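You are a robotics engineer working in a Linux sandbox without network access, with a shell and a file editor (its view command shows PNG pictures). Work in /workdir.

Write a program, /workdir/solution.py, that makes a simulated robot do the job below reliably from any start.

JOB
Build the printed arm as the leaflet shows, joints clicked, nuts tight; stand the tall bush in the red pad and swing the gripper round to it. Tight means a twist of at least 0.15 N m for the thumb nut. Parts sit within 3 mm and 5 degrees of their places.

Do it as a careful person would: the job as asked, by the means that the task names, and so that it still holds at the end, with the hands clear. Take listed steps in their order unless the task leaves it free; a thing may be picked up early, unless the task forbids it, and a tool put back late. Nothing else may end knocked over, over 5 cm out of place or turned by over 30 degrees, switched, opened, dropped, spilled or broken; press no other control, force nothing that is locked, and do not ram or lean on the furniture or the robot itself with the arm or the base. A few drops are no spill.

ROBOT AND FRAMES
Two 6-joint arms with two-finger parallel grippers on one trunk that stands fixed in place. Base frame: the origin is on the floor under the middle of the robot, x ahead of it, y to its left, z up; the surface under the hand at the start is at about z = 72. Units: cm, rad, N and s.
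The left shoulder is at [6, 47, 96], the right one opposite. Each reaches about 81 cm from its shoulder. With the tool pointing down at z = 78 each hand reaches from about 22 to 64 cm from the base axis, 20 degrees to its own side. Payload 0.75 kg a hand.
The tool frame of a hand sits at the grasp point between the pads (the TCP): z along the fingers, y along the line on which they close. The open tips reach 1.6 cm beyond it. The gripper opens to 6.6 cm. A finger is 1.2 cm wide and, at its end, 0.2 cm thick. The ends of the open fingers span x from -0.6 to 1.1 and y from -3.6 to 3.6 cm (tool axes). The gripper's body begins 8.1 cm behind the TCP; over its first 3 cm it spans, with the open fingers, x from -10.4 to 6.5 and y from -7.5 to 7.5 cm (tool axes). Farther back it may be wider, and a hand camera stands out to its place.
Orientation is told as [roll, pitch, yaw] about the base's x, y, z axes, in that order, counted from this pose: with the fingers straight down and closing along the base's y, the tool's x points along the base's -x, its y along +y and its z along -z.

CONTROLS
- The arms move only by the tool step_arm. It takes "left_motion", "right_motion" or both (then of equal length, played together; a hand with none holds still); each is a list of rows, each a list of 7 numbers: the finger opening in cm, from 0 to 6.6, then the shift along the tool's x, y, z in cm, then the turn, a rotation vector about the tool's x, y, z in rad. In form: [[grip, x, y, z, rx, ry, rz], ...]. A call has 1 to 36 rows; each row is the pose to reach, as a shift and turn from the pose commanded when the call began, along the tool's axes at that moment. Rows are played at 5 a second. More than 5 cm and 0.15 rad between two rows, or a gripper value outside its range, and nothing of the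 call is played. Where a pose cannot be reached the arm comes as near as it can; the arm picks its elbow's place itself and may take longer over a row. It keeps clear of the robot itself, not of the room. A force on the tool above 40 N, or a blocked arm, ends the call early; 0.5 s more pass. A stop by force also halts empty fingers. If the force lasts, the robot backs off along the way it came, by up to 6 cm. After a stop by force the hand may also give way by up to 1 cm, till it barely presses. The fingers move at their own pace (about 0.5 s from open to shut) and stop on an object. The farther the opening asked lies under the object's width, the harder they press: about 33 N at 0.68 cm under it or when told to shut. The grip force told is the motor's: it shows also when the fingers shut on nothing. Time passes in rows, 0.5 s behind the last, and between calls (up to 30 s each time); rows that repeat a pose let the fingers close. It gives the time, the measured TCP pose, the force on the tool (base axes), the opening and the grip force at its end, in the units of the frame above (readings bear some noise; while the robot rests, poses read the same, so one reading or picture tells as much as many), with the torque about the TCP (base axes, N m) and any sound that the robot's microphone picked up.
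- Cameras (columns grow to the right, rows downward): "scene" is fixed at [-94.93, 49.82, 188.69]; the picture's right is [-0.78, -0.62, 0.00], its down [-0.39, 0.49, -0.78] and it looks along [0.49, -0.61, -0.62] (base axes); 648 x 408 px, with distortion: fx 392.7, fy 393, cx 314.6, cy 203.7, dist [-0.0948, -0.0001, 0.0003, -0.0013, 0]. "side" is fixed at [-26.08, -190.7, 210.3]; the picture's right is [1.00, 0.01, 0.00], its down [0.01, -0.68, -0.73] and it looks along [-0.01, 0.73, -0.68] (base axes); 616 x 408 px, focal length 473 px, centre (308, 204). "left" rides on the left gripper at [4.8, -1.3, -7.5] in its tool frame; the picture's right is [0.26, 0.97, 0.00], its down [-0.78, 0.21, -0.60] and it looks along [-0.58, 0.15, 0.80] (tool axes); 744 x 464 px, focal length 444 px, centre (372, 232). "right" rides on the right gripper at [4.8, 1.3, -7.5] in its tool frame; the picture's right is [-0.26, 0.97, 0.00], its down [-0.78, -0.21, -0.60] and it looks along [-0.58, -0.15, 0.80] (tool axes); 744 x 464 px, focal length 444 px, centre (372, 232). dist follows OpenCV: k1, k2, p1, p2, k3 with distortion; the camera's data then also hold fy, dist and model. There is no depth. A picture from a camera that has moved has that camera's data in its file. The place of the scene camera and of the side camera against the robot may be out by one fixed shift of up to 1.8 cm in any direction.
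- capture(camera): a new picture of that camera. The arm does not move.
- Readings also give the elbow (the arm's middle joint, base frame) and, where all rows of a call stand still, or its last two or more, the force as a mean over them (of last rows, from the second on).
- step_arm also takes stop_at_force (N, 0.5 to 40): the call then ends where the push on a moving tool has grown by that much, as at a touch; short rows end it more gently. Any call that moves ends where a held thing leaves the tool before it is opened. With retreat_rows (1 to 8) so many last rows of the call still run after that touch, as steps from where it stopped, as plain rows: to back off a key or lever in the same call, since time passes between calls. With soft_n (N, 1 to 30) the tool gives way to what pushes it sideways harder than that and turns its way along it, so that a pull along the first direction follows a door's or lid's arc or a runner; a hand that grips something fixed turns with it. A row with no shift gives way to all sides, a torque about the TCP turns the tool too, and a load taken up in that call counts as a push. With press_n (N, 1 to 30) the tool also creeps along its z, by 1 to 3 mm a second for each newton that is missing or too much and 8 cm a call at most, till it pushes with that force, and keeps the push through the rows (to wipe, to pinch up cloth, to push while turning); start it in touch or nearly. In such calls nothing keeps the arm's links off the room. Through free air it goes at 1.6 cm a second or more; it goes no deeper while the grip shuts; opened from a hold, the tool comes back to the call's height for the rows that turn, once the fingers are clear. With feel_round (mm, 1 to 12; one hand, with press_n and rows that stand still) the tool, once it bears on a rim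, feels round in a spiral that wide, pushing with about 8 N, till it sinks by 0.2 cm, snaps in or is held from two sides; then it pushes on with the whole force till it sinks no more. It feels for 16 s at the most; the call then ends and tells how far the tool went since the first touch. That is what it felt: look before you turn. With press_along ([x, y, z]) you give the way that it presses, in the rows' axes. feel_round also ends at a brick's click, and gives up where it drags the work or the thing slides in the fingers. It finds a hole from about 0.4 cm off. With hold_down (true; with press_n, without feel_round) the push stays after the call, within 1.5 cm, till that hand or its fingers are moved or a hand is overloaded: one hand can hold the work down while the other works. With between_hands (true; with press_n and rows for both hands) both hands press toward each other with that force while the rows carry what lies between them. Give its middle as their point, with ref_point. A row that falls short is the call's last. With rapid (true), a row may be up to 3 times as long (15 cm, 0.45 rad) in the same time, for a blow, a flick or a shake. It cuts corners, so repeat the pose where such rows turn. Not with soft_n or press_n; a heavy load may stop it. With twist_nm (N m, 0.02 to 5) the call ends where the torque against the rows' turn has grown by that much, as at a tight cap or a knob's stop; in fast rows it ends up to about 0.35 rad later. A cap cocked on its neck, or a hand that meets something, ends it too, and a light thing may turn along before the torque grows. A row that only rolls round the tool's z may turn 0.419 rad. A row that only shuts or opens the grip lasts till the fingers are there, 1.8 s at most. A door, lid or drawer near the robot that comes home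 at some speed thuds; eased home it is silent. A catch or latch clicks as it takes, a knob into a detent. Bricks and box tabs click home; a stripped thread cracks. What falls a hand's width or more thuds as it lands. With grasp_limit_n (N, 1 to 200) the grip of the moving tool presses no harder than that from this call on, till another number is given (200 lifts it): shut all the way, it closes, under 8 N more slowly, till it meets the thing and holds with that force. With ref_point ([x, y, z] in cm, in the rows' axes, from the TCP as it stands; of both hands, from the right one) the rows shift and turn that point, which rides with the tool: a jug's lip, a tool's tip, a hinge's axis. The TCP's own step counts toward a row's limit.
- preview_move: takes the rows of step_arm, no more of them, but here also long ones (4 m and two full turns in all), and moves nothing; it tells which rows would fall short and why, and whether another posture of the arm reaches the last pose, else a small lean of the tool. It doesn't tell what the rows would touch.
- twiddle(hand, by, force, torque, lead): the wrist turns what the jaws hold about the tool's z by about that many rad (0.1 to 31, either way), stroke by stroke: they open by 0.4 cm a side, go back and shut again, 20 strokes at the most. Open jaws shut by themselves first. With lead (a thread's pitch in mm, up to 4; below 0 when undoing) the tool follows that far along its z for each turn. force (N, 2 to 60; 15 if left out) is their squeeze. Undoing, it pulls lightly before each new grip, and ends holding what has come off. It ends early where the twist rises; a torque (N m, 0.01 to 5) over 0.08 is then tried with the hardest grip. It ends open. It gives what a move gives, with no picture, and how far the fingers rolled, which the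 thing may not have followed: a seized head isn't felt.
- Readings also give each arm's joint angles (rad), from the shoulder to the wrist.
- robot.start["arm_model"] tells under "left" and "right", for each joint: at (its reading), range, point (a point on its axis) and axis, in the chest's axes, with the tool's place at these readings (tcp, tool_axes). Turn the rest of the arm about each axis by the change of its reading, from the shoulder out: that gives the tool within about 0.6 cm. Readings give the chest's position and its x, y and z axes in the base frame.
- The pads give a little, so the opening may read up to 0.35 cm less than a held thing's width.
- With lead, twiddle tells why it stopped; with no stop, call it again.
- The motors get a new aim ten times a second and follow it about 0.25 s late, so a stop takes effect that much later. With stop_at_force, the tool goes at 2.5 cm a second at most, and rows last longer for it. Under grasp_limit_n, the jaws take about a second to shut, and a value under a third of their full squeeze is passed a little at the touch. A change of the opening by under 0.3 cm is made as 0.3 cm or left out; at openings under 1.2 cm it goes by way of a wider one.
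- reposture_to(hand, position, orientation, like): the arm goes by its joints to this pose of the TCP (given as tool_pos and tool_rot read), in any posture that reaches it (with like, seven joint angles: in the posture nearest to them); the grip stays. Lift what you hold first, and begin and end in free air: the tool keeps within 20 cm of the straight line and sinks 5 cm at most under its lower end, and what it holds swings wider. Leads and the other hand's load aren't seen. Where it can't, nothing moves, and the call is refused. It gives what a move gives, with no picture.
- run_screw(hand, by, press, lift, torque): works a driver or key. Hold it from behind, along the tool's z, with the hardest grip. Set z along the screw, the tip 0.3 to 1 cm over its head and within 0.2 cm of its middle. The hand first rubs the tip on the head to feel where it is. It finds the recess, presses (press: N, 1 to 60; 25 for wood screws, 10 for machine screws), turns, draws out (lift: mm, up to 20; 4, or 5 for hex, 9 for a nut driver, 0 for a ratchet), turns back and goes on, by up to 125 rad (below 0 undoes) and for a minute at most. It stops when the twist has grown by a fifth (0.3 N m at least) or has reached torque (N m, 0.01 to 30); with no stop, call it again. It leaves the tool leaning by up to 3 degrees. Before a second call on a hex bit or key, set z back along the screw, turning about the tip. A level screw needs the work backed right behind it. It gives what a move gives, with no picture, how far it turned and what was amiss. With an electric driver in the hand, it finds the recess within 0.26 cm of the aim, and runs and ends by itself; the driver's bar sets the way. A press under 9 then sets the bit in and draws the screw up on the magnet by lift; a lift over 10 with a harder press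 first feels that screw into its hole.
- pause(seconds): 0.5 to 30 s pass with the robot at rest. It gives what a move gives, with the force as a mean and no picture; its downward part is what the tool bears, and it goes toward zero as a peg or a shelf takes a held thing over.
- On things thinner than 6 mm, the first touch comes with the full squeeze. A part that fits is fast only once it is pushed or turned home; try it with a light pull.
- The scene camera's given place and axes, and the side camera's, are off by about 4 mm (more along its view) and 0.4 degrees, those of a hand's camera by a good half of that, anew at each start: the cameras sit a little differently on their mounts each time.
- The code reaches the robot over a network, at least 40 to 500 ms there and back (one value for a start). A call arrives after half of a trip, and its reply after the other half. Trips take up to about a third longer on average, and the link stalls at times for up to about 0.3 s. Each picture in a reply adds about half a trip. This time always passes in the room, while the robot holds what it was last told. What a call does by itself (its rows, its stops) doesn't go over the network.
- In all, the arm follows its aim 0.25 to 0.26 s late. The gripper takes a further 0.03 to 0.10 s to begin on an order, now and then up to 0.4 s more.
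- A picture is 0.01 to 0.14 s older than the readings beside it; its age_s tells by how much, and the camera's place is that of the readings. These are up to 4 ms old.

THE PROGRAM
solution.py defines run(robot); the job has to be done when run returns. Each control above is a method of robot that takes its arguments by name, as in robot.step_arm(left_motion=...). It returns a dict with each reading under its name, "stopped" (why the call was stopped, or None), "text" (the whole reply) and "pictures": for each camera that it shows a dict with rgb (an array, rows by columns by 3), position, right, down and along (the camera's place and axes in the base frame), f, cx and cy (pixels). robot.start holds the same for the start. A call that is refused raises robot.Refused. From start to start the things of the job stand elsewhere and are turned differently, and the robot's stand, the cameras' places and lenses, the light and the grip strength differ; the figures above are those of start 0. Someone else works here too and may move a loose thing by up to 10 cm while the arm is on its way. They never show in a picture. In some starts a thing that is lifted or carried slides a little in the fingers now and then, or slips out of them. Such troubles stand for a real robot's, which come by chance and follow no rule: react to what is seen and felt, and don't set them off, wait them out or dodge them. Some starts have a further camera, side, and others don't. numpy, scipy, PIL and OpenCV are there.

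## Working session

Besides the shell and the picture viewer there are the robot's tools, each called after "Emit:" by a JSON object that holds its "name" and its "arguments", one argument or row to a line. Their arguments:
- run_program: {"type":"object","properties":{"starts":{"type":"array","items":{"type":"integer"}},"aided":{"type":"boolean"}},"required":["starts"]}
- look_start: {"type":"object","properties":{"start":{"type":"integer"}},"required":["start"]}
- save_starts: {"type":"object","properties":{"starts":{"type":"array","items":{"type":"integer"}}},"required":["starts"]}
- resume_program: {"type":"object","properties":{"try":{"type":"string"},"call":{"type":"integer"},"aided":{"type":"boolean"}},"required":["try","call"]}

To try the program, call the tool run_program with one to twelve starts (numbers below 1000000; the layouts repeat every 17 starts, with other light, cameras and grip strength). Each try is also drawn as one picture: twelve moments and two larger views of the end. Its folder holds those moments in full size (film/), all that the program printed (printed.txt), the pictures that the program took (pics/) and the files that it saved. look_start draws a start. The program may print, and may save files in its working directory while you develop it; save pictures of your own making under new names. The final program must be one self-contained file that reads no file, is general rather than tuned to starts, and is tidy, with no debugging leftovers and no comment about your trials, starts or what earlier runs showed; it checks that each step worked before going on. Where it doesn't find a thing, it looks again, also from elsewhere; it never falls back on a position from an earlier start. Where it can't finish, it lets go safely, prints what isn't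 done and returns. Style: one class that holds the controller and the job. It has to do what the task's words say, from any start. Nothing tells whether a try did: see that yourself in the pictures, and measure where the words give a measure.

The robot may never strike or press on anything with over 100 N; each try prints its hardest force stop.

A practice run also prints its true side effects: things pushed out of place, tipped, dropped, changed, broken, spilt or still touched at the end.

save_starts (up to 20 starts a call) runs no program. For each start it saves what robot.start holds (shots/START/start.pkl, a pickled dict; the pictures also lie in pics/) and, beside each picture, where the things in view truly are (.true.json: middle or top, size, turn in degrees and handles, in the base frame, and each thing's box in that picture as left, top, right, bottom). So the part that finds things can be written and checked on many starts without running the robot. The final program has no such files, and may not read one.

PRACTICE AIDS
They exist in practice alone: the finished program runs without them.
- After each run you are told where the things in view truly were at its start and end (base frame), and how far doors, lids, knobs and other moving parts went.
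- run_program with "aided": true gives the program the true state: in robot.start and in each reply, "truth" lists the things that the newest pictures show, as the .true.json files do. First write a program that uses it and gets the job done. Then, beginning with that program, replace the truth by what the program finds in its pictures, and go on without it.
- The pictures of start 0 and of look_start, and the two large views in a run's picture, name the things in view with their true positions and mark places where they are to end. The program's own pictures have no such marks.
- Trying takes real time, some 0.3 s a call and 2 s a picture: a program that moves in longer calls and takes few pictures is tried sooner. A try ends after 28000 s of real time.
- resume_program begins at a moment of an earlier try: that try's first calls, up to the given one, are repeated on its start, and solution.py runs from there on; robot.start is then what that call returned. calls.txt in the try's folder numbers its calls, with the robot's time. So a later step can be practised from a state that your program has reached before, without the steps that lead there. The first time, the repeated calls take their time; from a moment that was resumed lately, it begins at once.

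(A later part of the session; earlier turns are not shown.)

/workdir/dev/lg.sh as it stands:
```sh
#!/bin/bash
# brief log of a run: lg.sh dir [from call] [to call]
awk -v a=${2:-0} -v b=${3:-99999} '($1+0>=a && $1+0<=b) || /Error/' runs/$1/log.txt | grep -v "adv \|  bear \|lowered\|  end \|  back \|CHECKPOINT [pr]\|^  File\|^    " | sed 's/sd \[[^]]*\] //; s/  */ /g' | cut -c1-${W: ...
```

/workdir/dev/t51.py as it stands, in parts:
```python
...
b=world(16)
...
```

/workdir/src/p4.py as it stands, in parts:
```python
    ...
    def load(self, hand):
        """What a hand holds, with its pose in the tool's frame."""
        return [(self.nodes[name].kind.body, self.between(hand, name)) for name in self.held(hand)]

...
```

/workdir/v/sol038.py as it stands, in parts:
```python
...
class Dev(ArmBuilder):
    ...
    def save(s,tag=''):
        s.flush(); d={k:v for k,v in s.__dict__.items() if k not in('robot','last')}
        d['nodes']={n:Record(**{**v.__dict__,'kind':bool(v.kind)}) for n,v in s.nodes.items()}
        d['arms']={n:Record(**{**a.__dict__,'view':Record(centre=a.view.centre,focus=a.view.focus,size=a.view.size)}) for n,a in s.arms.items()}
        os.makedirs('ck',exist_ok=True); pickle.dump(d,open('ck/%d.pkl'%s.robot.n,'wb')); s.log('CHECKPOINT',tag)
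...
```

```bash
cd /workdir; cat src/p2.py
```

```text
# ------------------------------------------------------------------ the robot

UPPER_ARM, FOREARM, HAND, ELBOW_SET = 30.594, 30.0, 19.97, 0.1974
TIP = np.array([0.34, 0.0, 1.61])
LOWEST = np.array([-2.9, -1.7, 0.42, -2.95, 0.2, -2.95])
HIGHEST = np.array([2.9, 1.21, 3.0, 2.95, 2.1, 2.95])
ARM_ERRORS = np.r_[np.full(6, 0.035), 0, 0.025, 0.025, 0.02, 0.02, 0]
WANDER = np.array([0.2, 0.2, 0.2, 0.01, 0.01, 0.01])
MOUNT = np.array([0.14, 0.14, 0.3, 0.004, 0.004, 0.004])
FRICTION = np.array([0.0025, 0.012, 0.007, 0.0015, 0.002, 0.002])
STIFFNESS = np.array([7500, 28000, 28000, 4500, 8000, 1000])
DROOP = np.array([0, -0.008, -0.003, 0, -0.004, 0])
STRETCHED = np.array([0, 0.9, 1, 0, 1, 0])
BENDS = np.array([0, 0, 3, 0, 1, 0])
WAIST_TORQUE = 860.0
TRAVEL = np.array([1, 1, 1, 0.6, 0.6, 0.6])
JAW_HULLS = [block((-0.15, 0.83), (0, 0.25), [1.61]) + block((-2.25, 2.05), (0.56, 2.72), [-4.3]),
             block((-2.25, 2.3), (0.5, 2.7), [-4.3]) + block((-2.9, 2.8), (0.5, 2.9), (-5.2, -8.1))]
JAW_LINES = [((-0.14, 0, 1.614), (0.83, 0, 1.614)), ((-0.14, 0, 1.614), (-1.784, 0.441, -3)),
             ((0.83, 0.25, 1.614), (1.778, 2.179, -3))]
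PLATFORM = solid(hulls=[block((10, 21), (-64, 64), (74, 84))])
LINK = solid(hulls=[block((-3.2, 3.2), (-3.2, 3.2), (-FOREARM, 3.2))])


def spins(angles, axis):
    poses = np.tile(HERE, (len(angles), 1, 1))
    poses[:, :3, :3] = Rotation.from_rotvec(np.outer(angles, axis)).as_matrix()
    return poses


def chain(shoulder, joints):
    """For a stack of joint angles, the frames behind each of the six joints, and the tool's."""
    q = np.atleast_2d(joints).T
    waist = shift(*shoulder) @ spins(q[0], Z)
    upper = waist @ spins(q[1] + ELBOW_SET, Y)
    elbow = upper @ shift(z=UPPER_ARM) @ spins(q[2] - ELBOW_SET, Y)
    fore = elbow @ shift(z=FOREARM) @ spins(q[3], Z)
    wrist = fore @ spins(q[4], Y)
    hand = wrist @ spins(q[5], Z)
    return waist, upper, elbow, fore, wrist, hand, hand @ shift(z=HAND)


def forward(shoulder, joints):
    return chain(shoulder, joints)[-1][0]


def jacobian(shoulder, joints):
    """The twist in the base frame for a turn of each joint, as columns."""
    frames = [pose[0] for pose in chain(shoulder, joints)]
    axes = [pose[:3, column] for pose, column in zip(frames, (2, 1, 1, 2, 1, 2))]
    return np.array([np.r_[np.cross(pose[:3, 3], axis), axis] for pose, axis in zip(frames, axes)]).T


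def levers(shoulder, joints):
    """How hard the hand's weight pulls on each joint, from -1 to 1."""
    columns = jacobian(shoulder, joints)
    middle = carry(forward(shoulder, joints), -10 * Z)
    return (columns[2] + np.cross(columns[3:].T, middle)[:, 2]) / [60, 60, 40, 10, 10, 10]


def tool_reading(reply, hand):
    pose = shift(*reply[hand + "_tool_pos"])
    pose[:3, :3] = Rotation.from_euler("xyz", reply[hand + "_tool_rot"]).as_matrix() * [-1, 1, -1]
    return pose


def joint_reading(reply, hand):
    side = -1 if hand == "left" else 1
    return np.delete(reply[hand + "_joint angles"], 2) * [side, 1, 1, side, 1, side]


def densify(corners, step):
    """Joint angles along straight lines through corners."""
    corners = np.array(corners)
    legs = [np.linspace(a, b, 2 + int(norm((b - a) * TRAVEL) / step))[1:] for a, b in zip(corners, corners[1:])]
    return np.concatenate([corners[:1], *legs])


def backward(shoulder, pose, like=None):
    """The joint angles for a pose of the tool, with the wrist bent the way it is in like."""
    x, y, z = pose[:3, 3] - HAND * pose[:3, 2] - shoulder
    span = np.clip(norm([x, y, z]), 10, UPPER_ARM + FOREARM - 1e-3)
    lean, waist = np.arctan2(np.hypot(x, y), z), np.arctan2(y, x)
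    upper = lean - np.arccos((UPPER_ARM ** 2 + span ** 2 - FOREARM ** 2) / (2 * UPPER_ARM * span))
    fore = lean + np.arccos((FOREARM ** 2 + span ** 2 - UPPER_ARM ** 2) / (2 * FOREARM * span))
    rest = (turn(waist * Z) @ turn(fore * Y))[:3, :3].T @ pose[:3, :3]
    wrist = np.array([bearing(rest[:, 2]), np.arccos(np.clip(rest[2, 2], -1, 1)), np.arctan2(rest[2, 1], -rest[2, 0])])
    if like is not None:
        both = [like[3:] + wrap(angles - like[3:]) for angles in (wrist, wrist * [1, -1, 1] + [PI, 0, PI])]
        wrist = min(both, key=lambda angles: norm(angles - like[3:]))
    return np.r_[waist, upper - ELBOW_SET, fore - upper + ELBOW_SET, wrist]


def along(shoulder, poses, like):
    """The joint angles for a path of poses that starts near like."""
    path = [like]
    for pose in poses:
        path.append(backward(shoulder, pose, path[-1]))
    return np.array(path[1:])


def slack(joints):
    """How far the nearest joint is from its limit, from full stretch or from a straight wrist."""
    return min(np.min(joints - LOWEST), np.min(HIGHEST - joints))


def pointing(azimuth, tilt, roll=0.0):
    """The tool's axes when it leans from straight down toward an azimuth; unrolled, the camera is below."""
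    return turn(azimuth * Z) @ turn((PI - tilt) * Y) @ turn(roll * Z)


def parked(hand):
    side = 1 if hand == "left" else -1
    return shift(36, 30 * side, 104) @ pointing(-0.5 * side, 0.35)


@lru_cache(maxsize=None)
def jaws(opening):
    both = [np.array([1, side, 1]) for side in (1, -1)]
    lines = [(*(np.add(line, Y * opening / 2) * mirror), -Z) for line in JAW_LINES for mirror in both]
    return solid(hulls=[np.add(hull, Y * opening / 2) * mirror for hull in JAW_HULLS for mirror in both], marks=lines)


@lru_cache(maxsize=None)
def palm(hand):
    side = 1.3 if hand == "right" else -1.3
    bracket = [(x, y, z) for x, z in ((-9, -9.4), (-10.6, -11.8), (-6, -15), (-2, -14.6), (-2, -12)) for y in (-3, 3)]
    return solid(hulls=[block((-2.4, 2.4), (-7.5, 7.5), (-10.4, -7.9)), block((-3.2, 3.2), (-3.2, 3.2), (-20, -10)),
                        block((2.4, 6.5), (side - 1.2, side + 1.2), (-9.5, -7.2)), bracket])


# ------------------------------------------------------------------ the things

ON_TABLE = np.array([1.5, 1.5, 0.02, 0.003, 0.003, 0.3])
GOOD = 0.3
FRONT = turn(X * PI / 2)
PAD = (7.13, -11.71)


def pegs(level):
    return [(disc(-0.9, 0, 0.5), level, level + 1.13), (disc(1.0, 0, 0.35), level, level + 1.13)]


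def link(root, end, x, y, peg):
    return solid([(rounded((0, 0, root), (x, y, end)), 0, 1.2), (disc(x, y, 0.49, 0.31), 1.2, peg)],
                 [(disc(0, 0, 0.525, 0.33), level, side) for level, side in ((1.2, 1), (0, -1))])


def bracket_walls():
    spans = [((1.9, 3.1), (-2.6, -2.0), 5.4), ((1.9, 3.1), (-1.44, 2.6), 5.4),
             ((2.55, 3.1), (-2.0, -1.44), 5.4), ((1.9, 2.55), (-2.0, -1.44), 3.6)]
    return [(box(*sorted(np.multiply(xs, side)), *ys), 0, top) for xs, ys, top in spans for side in (1, -1)]


def kind(body, colours, count=1, rest=HERE, round_=False, sighted=0.95, filled=0.85, bare=0.85, score=0.48):
    """A sort of thing: its colour (or points for each of its colours), how it stands on the table,
    and the least shares and score with which it is recognised."""
    if isinstance(colours, str):
        inner = np.concatenate([0.65 * piece + 0.35 * piece.mean(0) for piece in body.pieces if np.ptp(piece, axis=0).min() > 0.9])
        colours = {colours: thin(inner, 24)}
    colours = {colour: np.array(points, float) for colour, points in colours.items()}
    return Record(body=body, colours=colours, spot=next(iter(colours.values())).mean(0), step=np.clip(body.radius / 20, 0.25, 1.0),
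                  count=count, rest=rest, round=round_, sighted=sighted, filled=filled, bare=bare, score=score)


@lru_cache(maxsize=None)
def rests_of(kind_):
    """All poses in which a thing can lie on the table, the usual one first."""
    sort = KINDS[kind_]
    pieces, planes, rests = sort.body.pieces, ConvexHull(sort.body.corners).equations, [sort.rest]
    middle = np.average([piece.mean(0) for piece in pieces], 0, [ConvexHull(piece).volume for piece in pieces])
    for plane in planes[np.argsort(planes[:, 3] + planes[:, :3] @ middle)[::-1]]:
        pose = shift(z=-plane[3])
        pose[:3, :3] = Rotation.align_vectors([-Z], [plane[:3]])[0].as_matrix()
        x, y, height = carry(pose, middle)
        ring = carry(inverse(pose), np.c_[disc(x, y, 0.12 * height), np.zeros(20)])
        unlike = [norm((rest - pose)[2, 2 * sort.round:3]) > 0.45 for rest in rests]
        if all(unlike) and np.max(ring @ planes[:, :3].T + planes[:, 3]) < 0.02:
            rests.append(pose)
    return rests


def amended(record, **changes):
    return Record(**{**vars(record), **changes})


def kind_of(name):
    return name.rstrip(" 12")


CORNERS = list(product((-7.5, 4.6), (-2.8, 2.8)))
NUT = solid([(disc(0, 0, 1.07), 0.4, 1.4), (disc(0, 0, 0.8), 0, 0.4)], [(disc(0, 0, 0.32), 1.4, 1), (disc(0, 0, 0.32), 0, -1)])
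KINDS = {
    "stand": kind(solid(
        [(box(-9, 6, -3.85, 3.85), -1.53, -1), (box(-9, 6, -3.85, 3.85), -11.95, -11.43),
         (disc(*PAD, 1.9), -11.6, -11.17), (rounded((*PAD, 2.2), (4.67, -3.18, 1.24)), -11.95, -11.6),
         (disc(0, 0, 1.72), -8.9, -4.35)],
        [(disc(*PAD, 1.165), -11.17, 1)] + [(disc(x, y, 0.41), -0.95, 1) for x, y in CORNERS],
        [(disc(0, 0, 1.85), -4.35, -1.53)] + [(disc(x, y, 0.8), -11.43, -1.53) for x, y in CORNERS]),
        {"red": np.c_[disc(*PAD, 1.55)[::2], np.full(10, -11.17)],
         "metal": [(6.3, -8.7, -11.6), (5.6, -6, -11.6), *block((-6, -2, 3), (-2, 2), [-1])]},
        rest=shift(z=11.95), sighted=0.6, bare=0.55, score=0.45),
    "hub": kind(solid(
        [(rounded((3.7, 0, 1), (0, 0, 2.3), (-3.7, 0, 1), (0, -1e-4, 2.3)), -0.82, 0.1),
         (disc(3.7, 0, 0.25), 0.1, 2.2), (disc(-3.7, 0, 0.25), 0.1, 2.2), (disc(0, -1.75, 0.25), 0.1, 0.97)]),
        {"metal": block((-2, 2), (-0.5, 0.5), [0])}, score=0.35),
    "leaflet": kind(solid(
        hulls=[block((-18.8, 18.8), (0, 18.7), [0]) + block((-18.8, 18.8), [13], [26.6])],
        marks=[((-18.8, 0, 0), (18.8, 0, 0), -Y)] + [((x, 0, 0), (x, 6.5, 13.3), -Y) for x in (-18.8, 18.8)]),
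        {"table": block(np.linspace(-16, 16, 9), [-1], [0]), "grey": block(np.linspace(-17.5, 17.5, 11), [0.3], [0.6])},
        sighted=0.15, bare=0.7, score=0.65),
    "foot": kind(solid(
        [(box(-4.85, 4.85, -2.26, 2.26, 1.3), 0, 1.2), *pegs(1.2)],
        [(hole, level, side) for hole in (disc(3.7, 0, 0.335), disc(-3.7, 0, 0.335), disc(0, -1.75, 0.3))
         for level, side in ((1.2, 1), (0, -1))]), "cream"),
    "column": kind(solid(
        [(box(-1.9, 1.9, -1.2, 1.2), 0, 8), *pegs(8)], [(disc(-0.9, 0, 0.53), 0, -1), (disc(1, 0, 0.38), 0, -1)]), "cream"),
    "bracket": kind(solid(
        [(box(-1.9, 1.9, -2.6, 2.6), 0, 1.76), *bracket_walls(),
         (disc(2.5, 0.42, 0.25), 5.4, 7.25), (disc(-2.5, 0.42, 0.25), 5.4, 7.25)],
        [(disc(-0.9, -0.57, 0.53), 0, -1), (disc(1, -0.57, 0.38), 0, -1)]), "cream", score=0.43),
    "motor": kind(solid(
        [(disc(0, 0, 1.85), -2.85, 0, FRONT), (disc(0, 0, 1.72), -6.83, -2.85, FRONT),
         (box(-2.5, 2.5, 0.1, 1.85), 0, 0.5, FRONT), (box(-1.85, 1.85, -1.8, 0.1), 0, 0.5, FRONT),
         (disc(0, 0, 0.79), 0.5, 1.49, FRONT), (disc(0, 0, 0.49, 0.31), 1.49, 2.58, FRONT)]),
        {"brass": block((-0.3, 0.3), [-1.2], [0.3]), "metal": block((-1, 1), (1, 3.5, 6), [0])},
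        rest=shift(z=1.88) @ turn(-0.025 * X), filled=0.65, score=0.4),
    "clamp": kind(solid(
        [(box(-3.4, 3.4, -1.09, 1.09, 0.6), 0, 1)],
        [(disc(x, 0, 0.365), level, side) for x in (2.5, -2.5) for level, side in ((1, 1), (0, -1))]), "blue"),
    "brass nut": kind(NUT, "brass", 2, round_=True, score=0.45),
    "black nut": kind(NUT, "black", 2, round_=True, score=0.42),
    "upper arm": kind(link(2.0, 1.4, 9.5, -2, 3.12), "cream"),
    "forearm": kind(link(1.5, 1.2, 2.5, -12.2, 2.2), "cream"),
    "cap": kind(solid([(disc(0, 0, 1.2), 0, 1.32)], [(disc(0, 0, 0.525), 0, -1)]), "blue", round_=True),
    "body": kind(solid(
        [(rounded((0, 0, 1.2), (-2.5, -1.4, 0.39), (-2.5, -2.6, 0.39), (2.5, -2.6, 0.39), (2.5, -1.4, 0.39)), 0, 1.2),
         (disc(2.1, -2, 0.39, 0.2), 1.2, 2.22), (disc(-2.1, -2, 0.39, 0.2), 1.2, 2.22)],
        [(disc(0, 0, 0.525, 0.33), level, side) for level, side in ((1.2, 1), (0, -1))]), "orange"),
    "finger": kind(solid(
        [(rounded((0, 0, 0.79), (-0.2, -6.24, 0.15), (0.2, -6.24, 0.15)), 0, 1.2)],
        [(disc(0, 0, 0.43, 0.235), level, side) for level, side in ((1.2, 1), (0, -1))]), "black", 2),
    "bush": kind(solid([(disc(0, 0, 1.055), 0, 3.58)], [(disc(0, 0, 0.615), 3.58, 1)]), "grey", round_=True),
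}
HUB_START, HUB_RANGE = turn(0.262 * Z), 1.31

# Where a thing can be gripped: x, y, the height of the fingertips' lowest corner, the direction in
# which the jaws close (None: any), the width, a cost, and a turn of the whole grip about the y axis.
HANDLES = {
    "foot": [(0, 0, 0.25, PI / 2, 4.52, 0), (-0.9, 0, 1.4, None, 1.0, 2)],
    "column": [(0, 0, 5.6, PI / 2, 2.4, 0), (0, 0, 5.6, 0, 3.8, 0.2), (-0.9, 0, 8.2, None, 1.0, 3), (1.0, 0, 8.2, None, 0.7, 4),
               (0, 0, 3.4, 0, 3.8, 3), (0, 0, 3.4, PI / 2, 2.4, 3), (1.1, 0, 6.9, PI / 2, 2.4, 4), (-1.1, 0, 6.9, PI / 2, 2.4, 4)],
    "bracket": [(0, 0, 0.3, PI / 2, 5.2, 0), (2.5, 0, 3.6, 0, 1.2, 2), (-2.5, 0, 3.6, 0, 1.2, 2),
                (2.5, 0.42, 5.9, None, 0.5, 4), (-2.5, 0.42, 5.9, None, 0.5, 4)],
    "motor": [(0, 1.9, -0.9, 0, 3.7, 3, n * PI / 4) for n in range(8)] + [(0, y, -0.9, 0, 3.44, 3, a) for y in (3.45, 3.9) for a in (-0.3, 0, 0.3)]
    + [(0, 6.1, -0.9, 0, 3.44, 0, a) for a in (-1.57, -1.3, 1.3, 1.57)],
    "clamp": [(0, 0, 0.18, PI / 2, 2.18, 0)] + [(x, 0, low, PI / 2, 2.18, 4) for x in (-2.4, 2.4) for low in (0.18, 0.6)],
    "brass nut": [(0, 0, 0.4, None, 2.14, 0)],
    "black nut": [(0, 0, 0.4, None, 2.14, 0)],
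    "upper arm": [(0, 0, 0.2, 1.363, 4.0, 0), (9.5, -2, 1.6, None, 0.9, 4), (5.7, -1.2, 0.25, 1.363, 3.3, 4)],
    "forearm": [(0, 0, 0.45, 0.202, 3.0, 0), (1.25, -6.1, 0.25, 0.202, 2.7, 4)],
    "cap": [(0, 0, 0.45, None, 2.4, 0)],
    "body": [(0, -0.9, 0.45, PI / 2, 4.2, 0), (0, -2, 0.3, 0, 5.78, 3)],
    "finger": [(0, 0, 0.45, 0, 1.58, 0), (0, -2.6, 0.25, 0, 1.05, 4),
               (-0.6, -1.6, -0.35, 0, 1.2, 4, PI / 2), (0.6, -1.6, -0.35, 0, 1.2, 4, -PI / 2)],
    "bush": [(0, 0, 1.8, None, 2.11, 0)],
}

# The leaflet's steps: a part, what it goes on, its seat there, how far above the seat it comes free,
# the hardest push that it gets (over FIRM if it clicks home), and the heights and directions in which it is slid over sharp ledges.
STEPS = [Record(kind=kind_, parent=parent, seat=seat, free=free, push=push, ledges=ledges) for kind_, parent, seat, free, push, *ledges in [
    ("foot", "hub", shift(0, 0, 0.2), 2.15, 10),
    ("brass nut", "foot", shift(3.7, 0, 1.2), 1.15, 5),
    ("brass nut", "foot", shift(-3.7, 0, 1.2), 1.15, 5),
    ("column", "foot", shift(0, 0, 1.2), 1.3, 28),
    ("bracket", "column", shift(0, 0.57, 8), 1.3, 28),
    ("motor", "bracket", shift(0, -1.47, 3.6), 3.7, 10, (3.6, X), (1.7, -Y)),
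    ("clamp", "bracket", shift(0, 0.42, 5.45), 1.95, 10),
    ("black nut", "bracket", shift(2.5, 0.42, 6.45), 0.95, 5),
    ("black nut", "bracket", shift(-2.5, 0.42, 6.45), 0.95, 5),
    ("upper arm", "motor", shift(0, -1.5, 0) @ FRONT, 1.2, 25),
    ("forearm", "upper arm", shift(9.5, -2, 1.2), 2.1, 22),
    ("cap", "upper arm", shift(9.5, -2, 2.4), 0.9, 22),
    ("body", "forearm", shift(2.5, -12.2, 1.2), 1.2, 22),
    ("finger", "body", shift(2.1, -2, 1.2), 1.2, 19),
    ("finger", "body", shift(-2.1, -2, 1.2), 1.2, 22),
    ("bush", "stand", shift(*PAD, -11.6), 0.45, 2),
]]
FIRM = 10
PINCH = np.array([0.34, 0, 1.1])


def pinching(point, azimuth, tilt, roll=0.0, low=0.45):
    """The tool's pose for a grip in which the fingertips' lowest corner is so far above a point."""
    return shift(*point) @ shift(z=low + 0.5 * (np.cos(tilt) + np.sin(tilt))) @ pointing(azimuth, tilt, roll) @ shift(*-PINCH)


def grasps_at(kind_, handle, bearings=18, tilts=(0, 10, 20, 28, 35, 42, 48, 55, 62, 70, 80)):
    """The ways to hold a thing by a handle, each with the tool's pose in the thing's frame."""
    body, (x, y, low, closing, width, cost, *rolled) = KINDS[kind_].body, handle
    azimuths = np.arange(bearings) * 2 * PI / bearings if closing is None else (closing + PI / 2, closing - PI / 2)
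    ways = list(product(azimuths, np.radians(tilts), (0, PI)))
    poses = turn(sum(rolled) * Y) @ np.array([pinching((x, y, 0), *way, low) for way in ways])
    clear = gaps(jaws(round(width + 0.3, 1)), poses, body, 0.1) > 0.06
    clear &= np.minimum(gaps(palm("left"), poses, body, 0.7), gaps(palm("right"), poses, body, 0.7)) > 0.6
    opening = min(OPEN, width + 1.4)
    lowest = carry(KINDS[kind_].rest @ poses, np.r_[jaws(opening).corners, palm("left").corners])[..., 2].min(1)
    return [Record(pose=pose, entry=pose, width=width, cost=cost, tilt=tilt, roll=roll, opening=opening, from_table=height > 0.05)
            for pose, (_, tilt, roll), good, height in zip(poses, ways, clear, lowest) if good]


@lru_cache(maxsize=None)
def grasps_of(kind_):
    """The usual ways to hold a thing; the last are from below."""
    _, y, _, closing, width, *_ = HANDLES[kind_][0]
    top = KINDS[kind_].body.pieces[0][:, 2].max()
    below = [(0, y, low - top, closing and PI - closing, width, 5, PI) for low in (0.2, 0.65) if kind_ not in ("column", "motor")]
    return [grasp for handle in HANDLES[kind_] + below for grasp in grasps_at(kind_, handle)]


@lru_cache(maxsize=None)
def far_grasps(kind_):
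    """Finely graded ways to take a thing by a round handle; jaws that enter off centre draw it over as they shut."""
    return [amended(grasp, entry=grasp.pose @ shift(y=side * (OPEN - grasp.opening) / 2), opening=OPEN if side else grasp.opening)
            for handle in HANDLES[kind_] if handle[3] is None
            for grasp in grasps_at(kind_, handle, 120, np.arange(40, 63, 1.5)) for side in (-1, 0, 1)]


def apart(lefts, rights):
    """For each pair of grasps of the left and of the right hand, the room that the two have to spare."""
    room = np.full((len(lefts), len(rights)), np.inf)
    for (n, left), (width, opening) in product(enumerate(lefts), {(right.width, right.opening) for right in rights}):
        alike = [m for m, right in enumerate(rights) if right.width == width]
        poses = inverse(left.pose) @ np.array([rights[m].pose for m in alike])
        pairs = [(jaws(opening), jaws(left.opening), 0.25), (jaws(width), jaws(left.width), 0.25), (palm("right"), palm("left"), 3),
                 (jaws(opening), palm("left"), 1.5), (palm("right"), jaws(left.opening), 1.5)]
        room[n, alike] = np.min([gaps(first, poses, second, least + 1) - least for first, second, least in pairs], 0)
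    return room


def twins(kind_):
    """The turns after which a thing looks the same."""
    count = 18 if KINDS[kind_].round else 2 if kind_ == "clamp" else 1
    return [turn(2 * PI * n / count * Z) for n in range(count)]


NAMES = [f"{name} {n + 1}" if sort.count > 1 else name for name, sort in KINDS.items() for n in range(sort.count)]
# The spots on the table that the left camera surveys, with the hand's azimuth and tilt; the right mirrors them.
SURVEY = [(44, 3, 0.3, 0.1), (33, 8, 0, -0.1), (33, 26, 0, -0.1), (48, 28, 0, 0), (50, 16, 0, 0.05), (60, 14, 0.6, 0.15)]
APPROACH, HOVER, REGRASP = 6.0, 2.0, 3.0
THREAD, PITCH, TWIST, LEAN, DRAG, NUT_OPENING = 0.62, 0.08, 0.13, 25.0, 0.35, 3.0
```

```bash
cd /workdir; cat src/p4.py; cat dev/t51.py; cat dev/mock.py
```

```text
    # -------------------------------------------------------------- moving

    def listen(self, reply):
        self.sounds |= {sound for sound in ("snap", "pop", "thud") if sound in reply["text"]}
        return reply

    def take(self, reply):
        for hand, arm in self.arms.items():
            self.moved(hand, tool_reading(reply, hand), joint_reading(reply, hand))
            arm.opening = max(0.0, reply[hand + "_grip_width"])
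        return self.listen(reply)

    def lead(self, hand):
        """How far the command of each joint lies ahead of its reading."""
        arm = self.arms[hand]
        return backward(arm.shoulder, arm.aim, arm.joints) - arm.joints

    def play(self, hand, poses, grip=None, touching=False, **options):
        """Commands the tool through poses.

        way tells to which side of its friction each joint is loaded, and rest is the lead of its
        command that would hold it in the middle.
        """
        arm = self.arms[hand]
        grips = np.broadcast_to(arm.grip if grip is None else grip, len(poses))
        rows = [[float(g), *map(float, twist_of(inverse(arm.aim) @ pose))] for g, pose in zip(grips, poses)]
        for step in np.diff(along(arm.shoulder, [arm.aim, *poses], arm.joints), axis=0):
            arm.way = np.clip(arm.way + step / FRICTION, -1, 1)
        reply = self.take(self.robot.step_arm(**{hand + "_motion": rows}, **options))
        arm.grip, arm.aim = grips[-1], poses[-1]
        astray = norm(tool_reading(reply, hand)[:3, 3] - arm.aim[:3, 3]) > 6 and not touching and not reply["stopped"]
        if reply["stopped"] or astray:
            arm.aim, arm.rest, arm.way = tool_reading(reply, hand), DROOP, np.clip(-DROOP / FRICTION, -1, 1)
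        elif "out of reach" in reply["text"]:
            arm.aim, reply["stopped"] = forward(arm.shoulder, arm.joints + arm.rest + arm.way * FRICTION), "out of reach"
        elif not touching:
            arm.rest = np.clip(self.lead(hand) - arm.way * FRICTION, DROOP - 0.035, DROOP + 0.035)
        for name in self.held(hand):
            if "left the tool" in reply["text"] or arm.opening < max(arm.width - 0.6, 0.15):
                self.lose(name)
                raise Setback(f"the {kind_of(name)} slipped out of the {hand} hand")
        if astray:
            raise Setback(f"the {hand} arm didn't get where it was sent")
        return reply

    def follow(self, hand, corners, pace=1.0, grip=None, **options):
        """Commands the joints along straight lines through corners, starting and ending gently."""
        arm = self.arms[hand]
        path = densify([backward(arm.shoulder, arm.aim, arm.joints), *corners], 0.02)
        poses = chain(arm.shoulder, path)[-1]
        steps = np.array([twist_of(step) for step in inverse(poses[:-1]) @ poses[1:]])
        cost = np.max([norm(steps[:, :3], axis=1) / 4, norm(steps[:, 3:], axis=1) / 0.125,
                       np.abs(np.diff(path, axis=0)).max(1) / 0.2], 0)
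        cost = np.r_[0, np.cumsum(cost + 1e-9)] / pace
        count = int(cost[-1] + min(2, 3 * cost[-1])) + 1
        speeds = np.minimum(np.minimum(np.arange(count) + 1, count - np.arange(count)), 3)
        marks = cost[-1] * np.cumsum(speeds) / speeds.sum()
        poses = chain(arm.shoulder, np.array([np.interp(marks, cost, angles) for angles in path.T]).T)[-1]
        if grip is not None and grip != arm.grip:
            poses = np.r_[[arm.aim], poses]
        for part in np.array_split(poses, 1 + (len(poses) - 1) // 35):
            reply = self.play(hand, part, grip, **options)
            if reply["stopped"]:
                break
        return reply

    def reading_for(self, hand, joints):
        return joints - self.bend(hand, joints - self.bend(hand, joints))

    def obstacles(self, skip=()):
        """The things that no hand holds."""
        names = [name for name in self.things() if name not in skip and self.root(name) not in self.arms]
        return [(PLATFORM, HERE)] + [(self.nodes[name].kind.body, self.pose(name)) for name in names]

    def held(self, hand):
        return [name for name in self.things() if self.nodes[name].parent == hand]

    def load(self, hand):
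        """What a hand holds, with its pose in the tool's frame."""
        return [(self.nodes[name].kind.body, self.between(hand, name)) for name in self.held(hand)]

    def room(self, hand, joints, obstacles, opening=None, load=(), enough=2.5):
        """For a stack of true joint angles, the arm's least distance from the table and from obstacles."""
        frames = chain(self.arms[hand].shoulder, joints)
        opening = self.arms[hand].opening if opening is None else opening
        parts = [(jaws(round(opening, 1)), frames[-1], 0.0), (palm(hand), frames[-1], 0.6), (LINK, frames[3], 1.0)]
        room = np.full(len(frames[0]), enough)
        for body, poses, spare in parts + [(body, frames[-1] @ held, 0.0) for body, held in load]:
            room = np.minimum(room, carry(poses, body.corners)[..., 2].min(1) - TABLE - spare)
            middles = carry(poses, [body.centre])[:, 0]
            for other, place in obstacles:
                if norm(middles - carry(place, other.centre), axis=1).min() < body.radius + other.radius + enough:
                    room = np.minimum(room, gaps(body, inverse(place) @ poses, other, enough + spare) - spare)
        return room

    def other_arm(self, hand):
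        other = OTHER[hand]
        return self.arm_bodies(other) + [(body, self.pose(other) @ held) for body, held in self.load(other)]

    def route(self, hand, goal, opening):
        """Corners of a free way to true joint angles, or None."""
        shoulder, start = self.arms[hand].shoulder, self.joints(hand)
        obstacles, load = self.obstacles() + self.other_arm(hand), self.load(hand)
        ends = [forward(shoulder, joints) for joints in (start, goal)]
        least = self.room(hand, np.array([start, goal]), obstacles, opening, load)

        @lru_cache(maxsize=None)
        def free(first, last, slope):
            path = densify([first, last], 0.04)
            places = chain(shoulder, path)[-1][:, :3, 3]
            needed = [room - 0.2 + slope * norm(places - end[:3, 3], axis=1) for room, end in zip(least, ends)]
            return np.all(self.room(hand, path, obstacles, opening, load) >= np.minimum(np.min(needed, 0), 11 * slope))

        def exits(pose, joints, slope):
            away = [shift(z=rise) @ pose @ shift(z=-back) for rise, back in ((0, 7), (7, 0), (8, 8), (16, 5), (24, 12), (12, 18))]
            away += [shift(*6 * unit(np.array(way))) @ pose for way in product((-1, 0, 1), (-1, 0, 1), (0.2, 1)) if slope < 0.2]
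            return [joints] + [q for q in (backward(shoulder, pose, joints) for pose in away) if slack(q) > 0]

        high = [[], [backward(shoulder, parked(hand))], [(start + goal) / 2 + [0, -0.45, 0.1, 0, 0, 0]]]
        for slope in (0.2, 0.12, 0.06):
            ways = [[start, a, *via, b, goal] for a in exits(ends[0], start, slope) for b in exits(ends[1], goal, slope) for via in high]
            for way in sorted(ways, key=lambda way: norm(np.diff(way, axis=0) * TRAVEL, axis=1).sum()):
                legs = list(zip(map(tuple, way), map(tuple, way[1:])))
                if all(free(*leg, slope) for leg in (legs[0], legs[-1], *legs[1:-1])):
                    return way[1:]

    def park(self, hand):
        if norm(self.pose(hand) - parked(hand)) > 5:
            self.travel(hand, parked(hand), insist=False)

    def travel(self, hand, pose, grip=None, insist=True):
        """Goes to a pose by a free way, to within a centimetre or so; the jaws open fully only where there is room."""
        arm = self.arms[hand]
        goal = backward(arm.shoulder, pose)
        if grip == OPEN:
            ends = np.array([self.joints(hand), goal])
            grip = max((OPEN, 4.5, 3.0, arm.grip), key=lambda opening: min(0.5, *self.room(hand, ends, self.obstacles(), opening)))
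        opening = arm.opening if grip is None else max(grip, arm.opening)
        way = self.route(hand, goal, opening)
        if way is None and insist:
            self.park(OTHER[hand])
            way = self.route(hand, goal, opening)
        if way is None:
            raise Setback(f"no free way for the {hand} arm")
        last = [corner for corner in [self.joints(hand), *way] if norm(corner - goal) > 1e-6][-1:] or [goal]
        corners = [self.reading_for(hand, corner) + DROOP for corner in way]
        corners[-1] = corners[-1] + FRICTION * np.clip((goal - last[0]) / 0.02, -1, 1)
        if self.follow(hand, corners, grip=grip)["stopped"]:
            raise Setback(f"the {hand} arm was stopped on its way")
        arm.aim = blend(arm.aim, forward(arm.shoulder, arm.joints + DROOP + arm.way * FRICTION), 0.4)
        arm.rest = self.lead(hand) - arm.way * FRICTION

    def facing(self, hand, point, distance_, axes, row=120):
        """The tool's pose, with these axes, from which a point shows in a row of the picture."""
        ray = carry(self.nodes[hand + " camera"].local, distance_ * unit(np.array([0, (row - 232) / 444, 1])))
        return shift(*(point - carry(axes, ray))) @ axes

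    def stride(self, hand, steps, pace, grip=None, push=None, **options):
        """Turns the joints by steps, with the command of each ahead by its friction.

        push is a force and its point, for a tool that bears on something on its way.
        """
        arm, corners = self.arms[hand], []
        at, way = arm.joints + arm.rest, arm.way
        for step in steps:
            step = step * ((step * way > 0) | (np.abs(step) > 0.0008))
            way = np.where(step != 0, np.sign(step), way)
            lead = way * FRICTION + (self.strain(hand, at + self.bend(hand, at), *push) if push else 0)
            corners += [at + lead, at + step + lead]
            at = at + step
        return self.follow(hand, corners + [at] * bool(push), pace, grip, touching=bool(push), **options)

    def strain(self, hand, joints, force, point):
        """The lead of each joint's command that makes the tool push with a force at a point."""
        return jacobian(self.arms[hand].shoulder, joints).T @ np.r_[force, np.cross(point, force)] / STIFFNESS

    def glide(self, hand, pose, pace=0.4, grip=None, **options):
        """Goes straight to a nearby pose."""
        now, joints = self.pose(hand), self.joints(hand)
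        miss = twist_of(inverse(now) @ pose)
        count = 1 + int(norm(miss[:3]) / 1.5 + norm(miss[3:]) / 0.15)
        path = along(self.arms[hand].shoulder, [blend(now, pose, n / count) for n in range(count + 1)], joints)
        return self.stride(hand, np.diff(path, axis=0), pace, grip, **options)

    def nudge(self, hand, pose, point):
        """A small step toward a pose, most exact at a point; shoulder and elbow aren't reversed for a trifle."""
        arm, at, weights = self.arms[hand], shift(*point), np.array([1, 1, 1, 7, 7, 7])
        miss = np.r_[weights * twist_of(inverse(at) @ pose @ inverse(self.pose(hand)) @ at), np.zeros(6)]
        rates = np.r_[weights[:, None] * (adjoint(inverse(at)) @ jacobian(arm.shoulder, self.joints(hand))), 2 * np.eye(6)]
        stiff = np.sign(arm.way) * [0, 1, 1, 0, 0, 0]
        step = lsq_linear(rates, miss, (np.where(stiff > 0, 0, -1), np.where(stiff < 0, 0, 1)))
        if step.cost > 0.03:
            step = lsq_linear(rates, miss)
        return self.stride(hand, [step.x], 0.2)

    def advance(self, hand, goal, point, axis, till=0.0, patience=4):
        """Steps along an axis that ends at a goal of the tool, till so far from it; False where it stalls.

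        The point, in the tool's frame, is the one to keep on the line.
        """
        arm, stalls, nearest = self.arms[hand], 0, np.inf
        for _ in range(40):
            miss = carry(goal, point) - carry(self.pose(hand), point)
            left, stalls = miss @ axis, stalls + 1
            if left < nearest - 0.08:
                stalls, nearest, rest = 0, left, arm.rest
            self.trace(hand, left, miss - left * axis)
            if left < till + 0.06 or stalls >= patience:
                break
            wanted = max(till, left - 0.3) * axis + 0.3 * (miss - left * axis)
            if self.nudge(hand, shift(*-wanted) @ goal, carry(self.pose(hand), point))["stopped"]:
                return False
        arm.rest = rest
        return left < till + 0.06

    def trace(self, *values):
        pass

    def grip(self, hand, opening):
        return self.play(hand, [self.arms[hand].aim] * 2, opening)

    def bear(self, hand, pose, force, point, pace=0.15, **options):
        """Aims for a pose while the tool, which touches something at a point, pushes on it with a force."""
        arm, joints = self.arms[hand], self.joints(hand)
        goal, lead = arm.joints + backward(arm.shoulder, pose, joints) - joints, self.strain(hand, joints, force, point)
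        return self.follow(hand, [goal + arm.rest + lead + np.clip(lead, -FRICTION, FRICTION)], pace, touching=True, **options)
from t24 import *
b=world(16)
for s in STEPS[:3]: b.put(b.spare(s.kind)[0],s.parent,s.seat,np.zeros(6))
t=time.time(); G=far_grasps('column'); print(len(G),time.time()-t)
P=b.pose('column'); obs=b.obstacles(['column']); h='right'; sh=b.arms[h].shoulder
for bend in (0,-0.02,0.02,0.04):
  b.state[b.arms[h].errors][1]=bend
  c=b.pick_costs(h,'column',[P],G)[0]; print(bend,time.time()-t,(c<np.inf).sum())
  for n in np.argsort(c)[:3]:
    g=G[n]; T=P@g.entry; J=np.array([backward(sh,T@shift(z=-d)) for d in (0,1.3,6)])
    print(c[n].round(1),round(np.degrees(g.tilt),1),round(np.degrees(bearing(T[:3,2]))),g.roll>0,twist_of(inverse(g.pose)@g.entry)[1].round(1),b.room(h,J,obs,g.opening),J[0])
# control-flow smoke test: perfect robot, no vision
from t24 import *
import traceback
class Mock:
    Refused=KeyError
    def __init__(s,b): s.b=b; s.aim={h:a.aim for h,a in b.arms.items()}; s.q={h:a.joints for h,a in b.arms.items()}; s.w={h:6.6 for h in b.arms}; s.want=2.07; s.touch=False; s.n=0; s.say=''
    def step_arm(s,left_motion=None,right_motion=None,**o):
        h='left' if left_motion else 'right'; rows=left_motion or right_motion; a=s.b.arms[h]; s.n+=1; assert len(rows)<=36
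        lim=3 if o.get('rapid') else 1; prev=HERE
        for r in rows:
            P=pose_of(np.array(r[1:])); d=twist_of(inverse(prev)@P); prev=P
            assert norm(d[:3])<=5*lim and norm(d[3:])<=.15*lim and 0<=r[0]<=6.6,(d,r)
        s.aim[h]=a.aim@P
        if not s.touch: s.q[h]=along(a.shoulder,[a.aim@pose_of(np.array(r[1:])) for r in rows],s.q[h])[-1]-DROOP-a.way*FRICTION
        s.w[h]=rows[-1][0] or s.want
        r=dict(stopped=None,text=s.say); s.say=''
        for h,a in s.b.arms.items():
            T=forward(a.shoulder,s.q[h]); side=-1 if h=='left' else 1
            r.update({h+'_tool_pos':T[:3,3],h+'_tool_rot':Rotation.from_matrix(T[:3,:3]*[-1,1,-1]).as_euler('xyz'),h+'_joint angles':np.insert(s.q[h]*[side,1,1,side,1,side],2,0),h+'_grip_width':s.w[h],h+'_moment':np.zeros(3)})
        return r
class M(ArmBuilder):
    def snap(s,h): return Record(hand=h)
    def study(s,v,first=()): return {n:0.6 for n in s.things()}
    def find_hub(s,v): pass
    def track(s,*a): return None
    def scan(s,v):
        for n in s.missing():
            if n in s.nodes: s.put(n,'table',shift(*s.pose(n)[:2,3])@s.nodes[n].kind.rest,np.zeros(6))
    def sightings(s,*a): return []
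    def close_on(s,h,n,g): s.robot.want=g.width-.1; super().close_on(h,n,g); s.robot.want=2.07
    def play(s,h,p,grip=None,touching=False,**o):
        s.robot.touch=touching and s.__dict__.get('pressing'); w=s.robot.want
        if s.held(h): s.robot.want=s.arms[h].width
        r=super().play(h,p,grip,touching,**o); s.robot.want=w; return r
    def press(s,t,a,b):
        s.lower(t,THREAD*('nut' in t.kind)); s.pressing=True
        if b>FIRM: s.rock(t,5); s.robot.say='snap'
        super().press(t,a,b); s.pressing=False
    def slide_in(s,t,*a): super().slide_in(t,*a); return True
    def trace2(s,t,tag,*a):
        if tag.startswith(('plan','released','swing')): print(s.robot.n,tag,t.name,t.parent,flush=True)
    def tighten(s,t):
        s.put(t.name,t.parent,t.seat,np.zeros(6)); super().tighten(t)
    def trace3(s,e): print('  !',e)
if __name__=='__main__':
    b=world(int(sys.argv[1])); b.__class__=M; b.robot=Mock(b)
    for n in NAMES:
        if n not in b.nodes: print('adding',n); b.add(n,'table',shift(30+3*len(n),20-45*(n[-1]=='2')),np.zeros(6),KINDS[kind_of(n)])
    if len(sys.argv)>2:
        T=b.plan(STEPS[0]); h,n,_=T.holds[0]; b.pick(h,T.name,grasps_of('foot')[n]); b.recover(); b.survey(['foot']); b.inspect('foot'); b.shove('clamp'); b.survey(['clamp']); sys.exit()
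    b.work()
```

```bash
cd /workdir; ls runs | tail -30; ls shots | head -40; cat dev/t24.py; ls runs/038_start16; W=150 dev/lg.sh 038_start16 | tail -20
```

```text
033_start12
034_start12
035_start0
035_start1
035_start10
035_start11
035_start2
035_start3
035_start4
035_start5
035_start6
035_start7
035_start8
035_start9
036_start7
037_start11
037_start12
037_start8
038_start12
038_start13
038_start14
038_start15
038_start16
038_start17
038_start18
038_start19
038_start20
038_start21
038_start24
038_start26
0
1
10
11
12
13
14
15
16
2
3
4
5
6
7
8
9
# planner feasibility on true layouts
from t22 import *
def world(k):
    st=pickle.load(open('/workdir/shots/%d/start.pkl'%k,'rb')); b=ArmBuilder(Fake(st)); T=truth(k); seen=[]
    hub=HUBS[k]
    def put(n,x,y,yaw,origin=False):
        s=KINDS[kind_of(n)]; P=turn(np.radians(yaw)*Z)@s.rest; c=carry(P,s.body.centre)*(not origin)
        b.add(n,'table',shift(x-c[0],y-c[1])@P,np.zeros(6),s)
    put('stand',*hub,-90,True); b.add('hub','stand',HUB_START,np.zeros(6),KINDS['hub']); put('leaflet',*LEAF.get(k,(hub[0]+14,-25,-92)),True)
    for n in NAMES:
        for t in T:
            if t['name']==TN.get(kind_of(n)) and not any(norm(np.subtract(t['centre'],c))<.5 for c in seen) and n not in b.nodes:
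                seen.append(t['centre']); put(n,*t['centre'][:2],t['yaw'])
    return b
HUBS={k:(52.5,0.5) for k in range(17)}; HUBS.update({7:(57.5,.5),9:(57.5,.5),11:(57.5,.5),14:(52.5,-4.5),16:(52.5,-4.5)})
LEAF={7:(78,-19,-90),8:(66.8,-17,-101),9:(76.6,-17,-86),10:(67.3,-18.5,-86),11:(72.6,-22,-100),12:(67.3,-25,-94),13:(63.8,-22.5,-91),14:(64.9,-22.5,-93),15:(68.2,-28.6,-80),16:(67.2,-27,-100)}
if __name__=='__main__':
  for kd in HANDLES: print(kd,len(grasps_of(kd)),end='; ')
  for k in map(int,sys.argv[1:]):
    b=world(k); used=[]; out=[]; t=time.time()
    for kd,par,seat,free in [(s.kind,s.parent,s.seat,s.free) for s in STEPS]:
        ns=[n for n in b.things() if kind_of(n)==kd and n not in used]
        if not ns: continue
        n=ns[0]; used.append(n); S=b.pose(par)@seat; G=grasps_of(kd); s=kd+':'
        for h in('left','right'):
            pc=b.pick_costs(h,n,b.pose(n)); sc,_=b.seat_costs(h,n,S,free); i=np.argmin(pc+sc)
            s+=' %s %.1f/%.1f/%.1f'%(h[0],pc.min(),sc.min(),(pc+sc)[i])+('(w%.1f t%d r%d)'%(G[i].width,np.degrees(G[i].tilt),G[i].roll) if (pc+sc)[i]<np.inf else '')
        out.append(s); b.put(n,par,seat,np.zeros(6))
    print('\n',k,'%.0fs'%(time.time()-t),' | '.join(out).replace('inf','-'))
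calls.txt
ck
film
film.png
fits.txt
leads.txt
log.txt
ov
pics
printed.txt
solution.py
269 436 looked [ 0.5 -0.2 -0.3 -1.4 0.6 -0.2] hub -1.7 [53.4, -8.1, 86.1] y157.0 t0
269 436 CHECKPOINT step 2 real 423 cpu 34
269 436 plan brass nut 1 to foot 2.7 left w2.1 t35 r0
283 457 picked open 2.05 inhand [ 0.2 0.5 0.9 0.9 -0.6 -0. ]
284 460 ! step_arm stopped in row 6 (left hand): the held thing left the tool; the commanded pose is now the measured one ['stopped in row 6 (left han
284 460 SETBACK the brass nut slipped out of the left hand
310 504 NOTE inspected brass nut 1 [11.3 2.6 0. ]
310 504 plan brass nut 1 to foot 2.7 left w2.1 t35 r0
323 519 picked open 2.05 inhand [-0.6 -0.6 0.9 -0.8 0.6 0. ]
333 536 above [ 0.3 1. 17.8 -0.7 0.4 0.1] hub -1.4 [51.7, -1.0, 87.9] y167.0 t1
344 549 looked [-0.5 -0.2 6.1 -1. 0.5 1.4] hub -2.9 [51.7, -0.9, 86.7] y167.0 t0
348 552 released [-0.3 0.1 5.9 -1.5 0.7 1.4] hub -2.8 [51.7, -0.9, 86.7] y167.0 t0
348 552 score 0.55 [-0.3 0.1 5.9 -1.5 0.7 1.4] 
348 552 strokes left 46 [ -4.51 -88.51] [ 0. 0. 5.9 -0. -0. -0. ] 
522 868 looked [-0.1 -0.2 -0.3 -1. -0.3 0.3] hub -1.6 [51.6, -0.9, 86.1] y146.0 t0
522 868 CHECKPOINT step 3 real 782 cpu 46
522 868 FAILED no way to hold the column
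522 868 Traceback (most recent call last):
RuntimeError: no way to hold the column
```

```bash
cd /workdir; ls shots/16 shots/16/pics; python - <<'E'
import json,glob
for f in glob.glob('shots/16/pics/*side*.true.json')+glob.glob('shots/16/pics/*scene*.true.json'):
    d=json.load(open(f))
    d=d if isinstance(d,list) else d.get('things',d)
    for t in d: print({k:t[k] for k in t if k in('name','centre','yaw','size')})
    break
E
```

```text
shots/16:
pics
start.pkl

shots/16/pics:
000_left.json
000_left.png
000_left.true.json
000_right.json
000_right.png
000_right.true.json
000_scene.json
000_scene.png
000_scene.true.json
000_side.json
000_side.png
000_side.true.json
{'name': 'arm foot', 'centre': [55.7, 15.3, 73.2], 'size': [9.7, 4.5, 2.5], 'yaw': -64.0}
{'name': 'gear motor', 'centre': [38.2, 9.1, 73.9], 'size': [5.0, 3.7, 9.6], 'yaw': -92.0}
{'name': 'motor clamp', 'centre': [43.5, -5.0, 72.5], 'size': [6.8, 2.2, 1.0], 'yaw': -65.0}
{'name': 'tall bush', 'centre': [38.6, -24.8, 73.8], 'size': [2.1, 2.1, 3.6], 'yaw': -91.0}
{'name': 'arm column', 'centre': [67.2, -2.2, 76.6], 'size': [3.8, 2.4, 9.3], 'yaw': -127.0}
{'name': 'shoulder bracket', 'centre': [69.8, 11.2, 75.6], 'size': [6.2, 5.2, 7.3], 'yaw': -93.0}
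{'name': 'upper arm', 'centre': [57.9, -30.5, 73.6], 'size': [12.9, 5.4, 3.3], 'yaw': -83.0}
{'name': 'forearm', 'centre': [48.9, -30.2, 73.2], 'size': [5.2, 14.9, 2.4], 'yaw': -11.0}
{'name': 'elbow cap', 'centre': [41.1, -19.6, 72.7], 'size': [2.4, 2.4, 1.4], 'yaw': -65.0}
{'name': 'gripper body', 'centre': [54.2, -15.9, 73.2], 'size': [5.8, 4.2, 2.4], 'yaw': -82.0}
{'name': 'gripper finger', 'centre': [37.5, -32.5, 72.6], 'size': [1.6, 7.2, 1.2], 'yaw': -91.0}
{'name': 'gripper finger', 'centre': [33.6, -36.6, 72.6], 'size': [1.6, 7.2, 1.2], 'yaw': -98.0}
{'name': 'thumb nut', 'centre': [38.1, 22.4, 72.7], 'size': [2.2, 2.2, 1.4], 'yaw': -167.0}
{'name': 'thumb nut', 'centre': [45.8, 15.7, 72.7], 'size': [2.2, 2.2, 1.4], 'yaw': 159.0}
{'name': 'thumb nut', 'centre': [43.5, 23.3, 72.7], 'size': [2.2, 2.2, 1.4], 'yaw': -145.0}
{'name': 'thumb nut', 'centre': [39.7, 17.7, 72.7], 'size': [2.2, 2.2, 1.4], 'yaw': -165.0}
```

```bash
cd /workdir; python - <<'E'
from PIL import Image
a=Image.open('shots/16/pics/000_side.png'); b=Image.open('shots/16/pics/000_right.png'); print(a.size,b.size)
a=a.crop((330,120,560,300)).resize((920,720),Image.LANCZOS); im=Image.new('RGB',(920+744,720)); im.paste(a,(0,0)); im.paste(b,(920,0)); im.save('v/l16.png')
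E
ls runs/038_start16/ov | head -20; cd dev; timeout 500 python t51.py 2>&1 | head -30
```

```text
(616, 408) (744, 464)
0003.jpg
0005.jpg
0007.jpg
0009.jpg
0011.jpg
0013.jpg
0016.jpg
0018.jpg
0020.jpg
0022.jpg
0024.jpg
0026.jpg
0028.jpg
0030.jpg
0038.jpg
0040.jpg
0042.jpg
0048.jpg
0049.jpg
0062.jpg
15384 0.9090242385864258
0 1.5180184841156006 0
inf 40.0 -127 False -2.1 [-0.52 -0.33  0.65] [ 0.7   1.35  0.21 -0.19  2.26  2.85]
inf 40.0 -127 False 0.0 [ 0.08 -0.03  0.95] [ 0.68  1.35  0.21 -0.2   2.25  2.82]
inf 40.0 -127 False 2.1 [0.77 0.63 1.3 ] [ 0.66  1.35  0.21 -0.22  2.25  2.79]
-0.02 2.003114700317383 0
inf 40.0 -127 False -2.1 [-0.52 -0.33  0.65] [ 0.7   1.35  0.21 -0.19  2.26  2.85]
inf 40.0 -127 False 0.0 [ 0.08 -0.03  0.95] [ 0.68  1.35  0.21 -0.2   2.25  2.82]
inf 40.0 -127 False 2.1 [0.77 0.63 1.3 ] [ 0.66  1.35  0.21 -0.22  2.25  2.79]
0.02 2.8026576042175293 0
inf 40.0 -127 False -2.1 [-0.52 -0.33  0.65] [ 0.7   1.35  0.21 -0.19  2.26  2.85]
inf 40.0 -127 False 0.0 [ 0.08 -0.03  0.95] [ 0.68  1.35  0.21 -0.2   2.25  2.82]
inf 40.0 -127 False 2.1 [0.77 0.63 1.3 ] [ 0.66  1.35  0.21 -0.22  2.25  2.79]
0.04 3.6648247241973877 0
inf 40.0 -127 False -2.1 [-0.52 -0.33  0.65] [ 0.7   1.35  0.21 -0.19  2.26  2.85]
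inf 40.0 -127 False 0.0 [ 0.08 -0.03  0.95] [ 0.68  1.35  0.21 -0.2   2.25  2.82]
inf 40.0 -127 False 2.1 [0.77 0.63 1.3 ] [ 0.66  1.35  0.21 -0.22  2.25  2.79]
```

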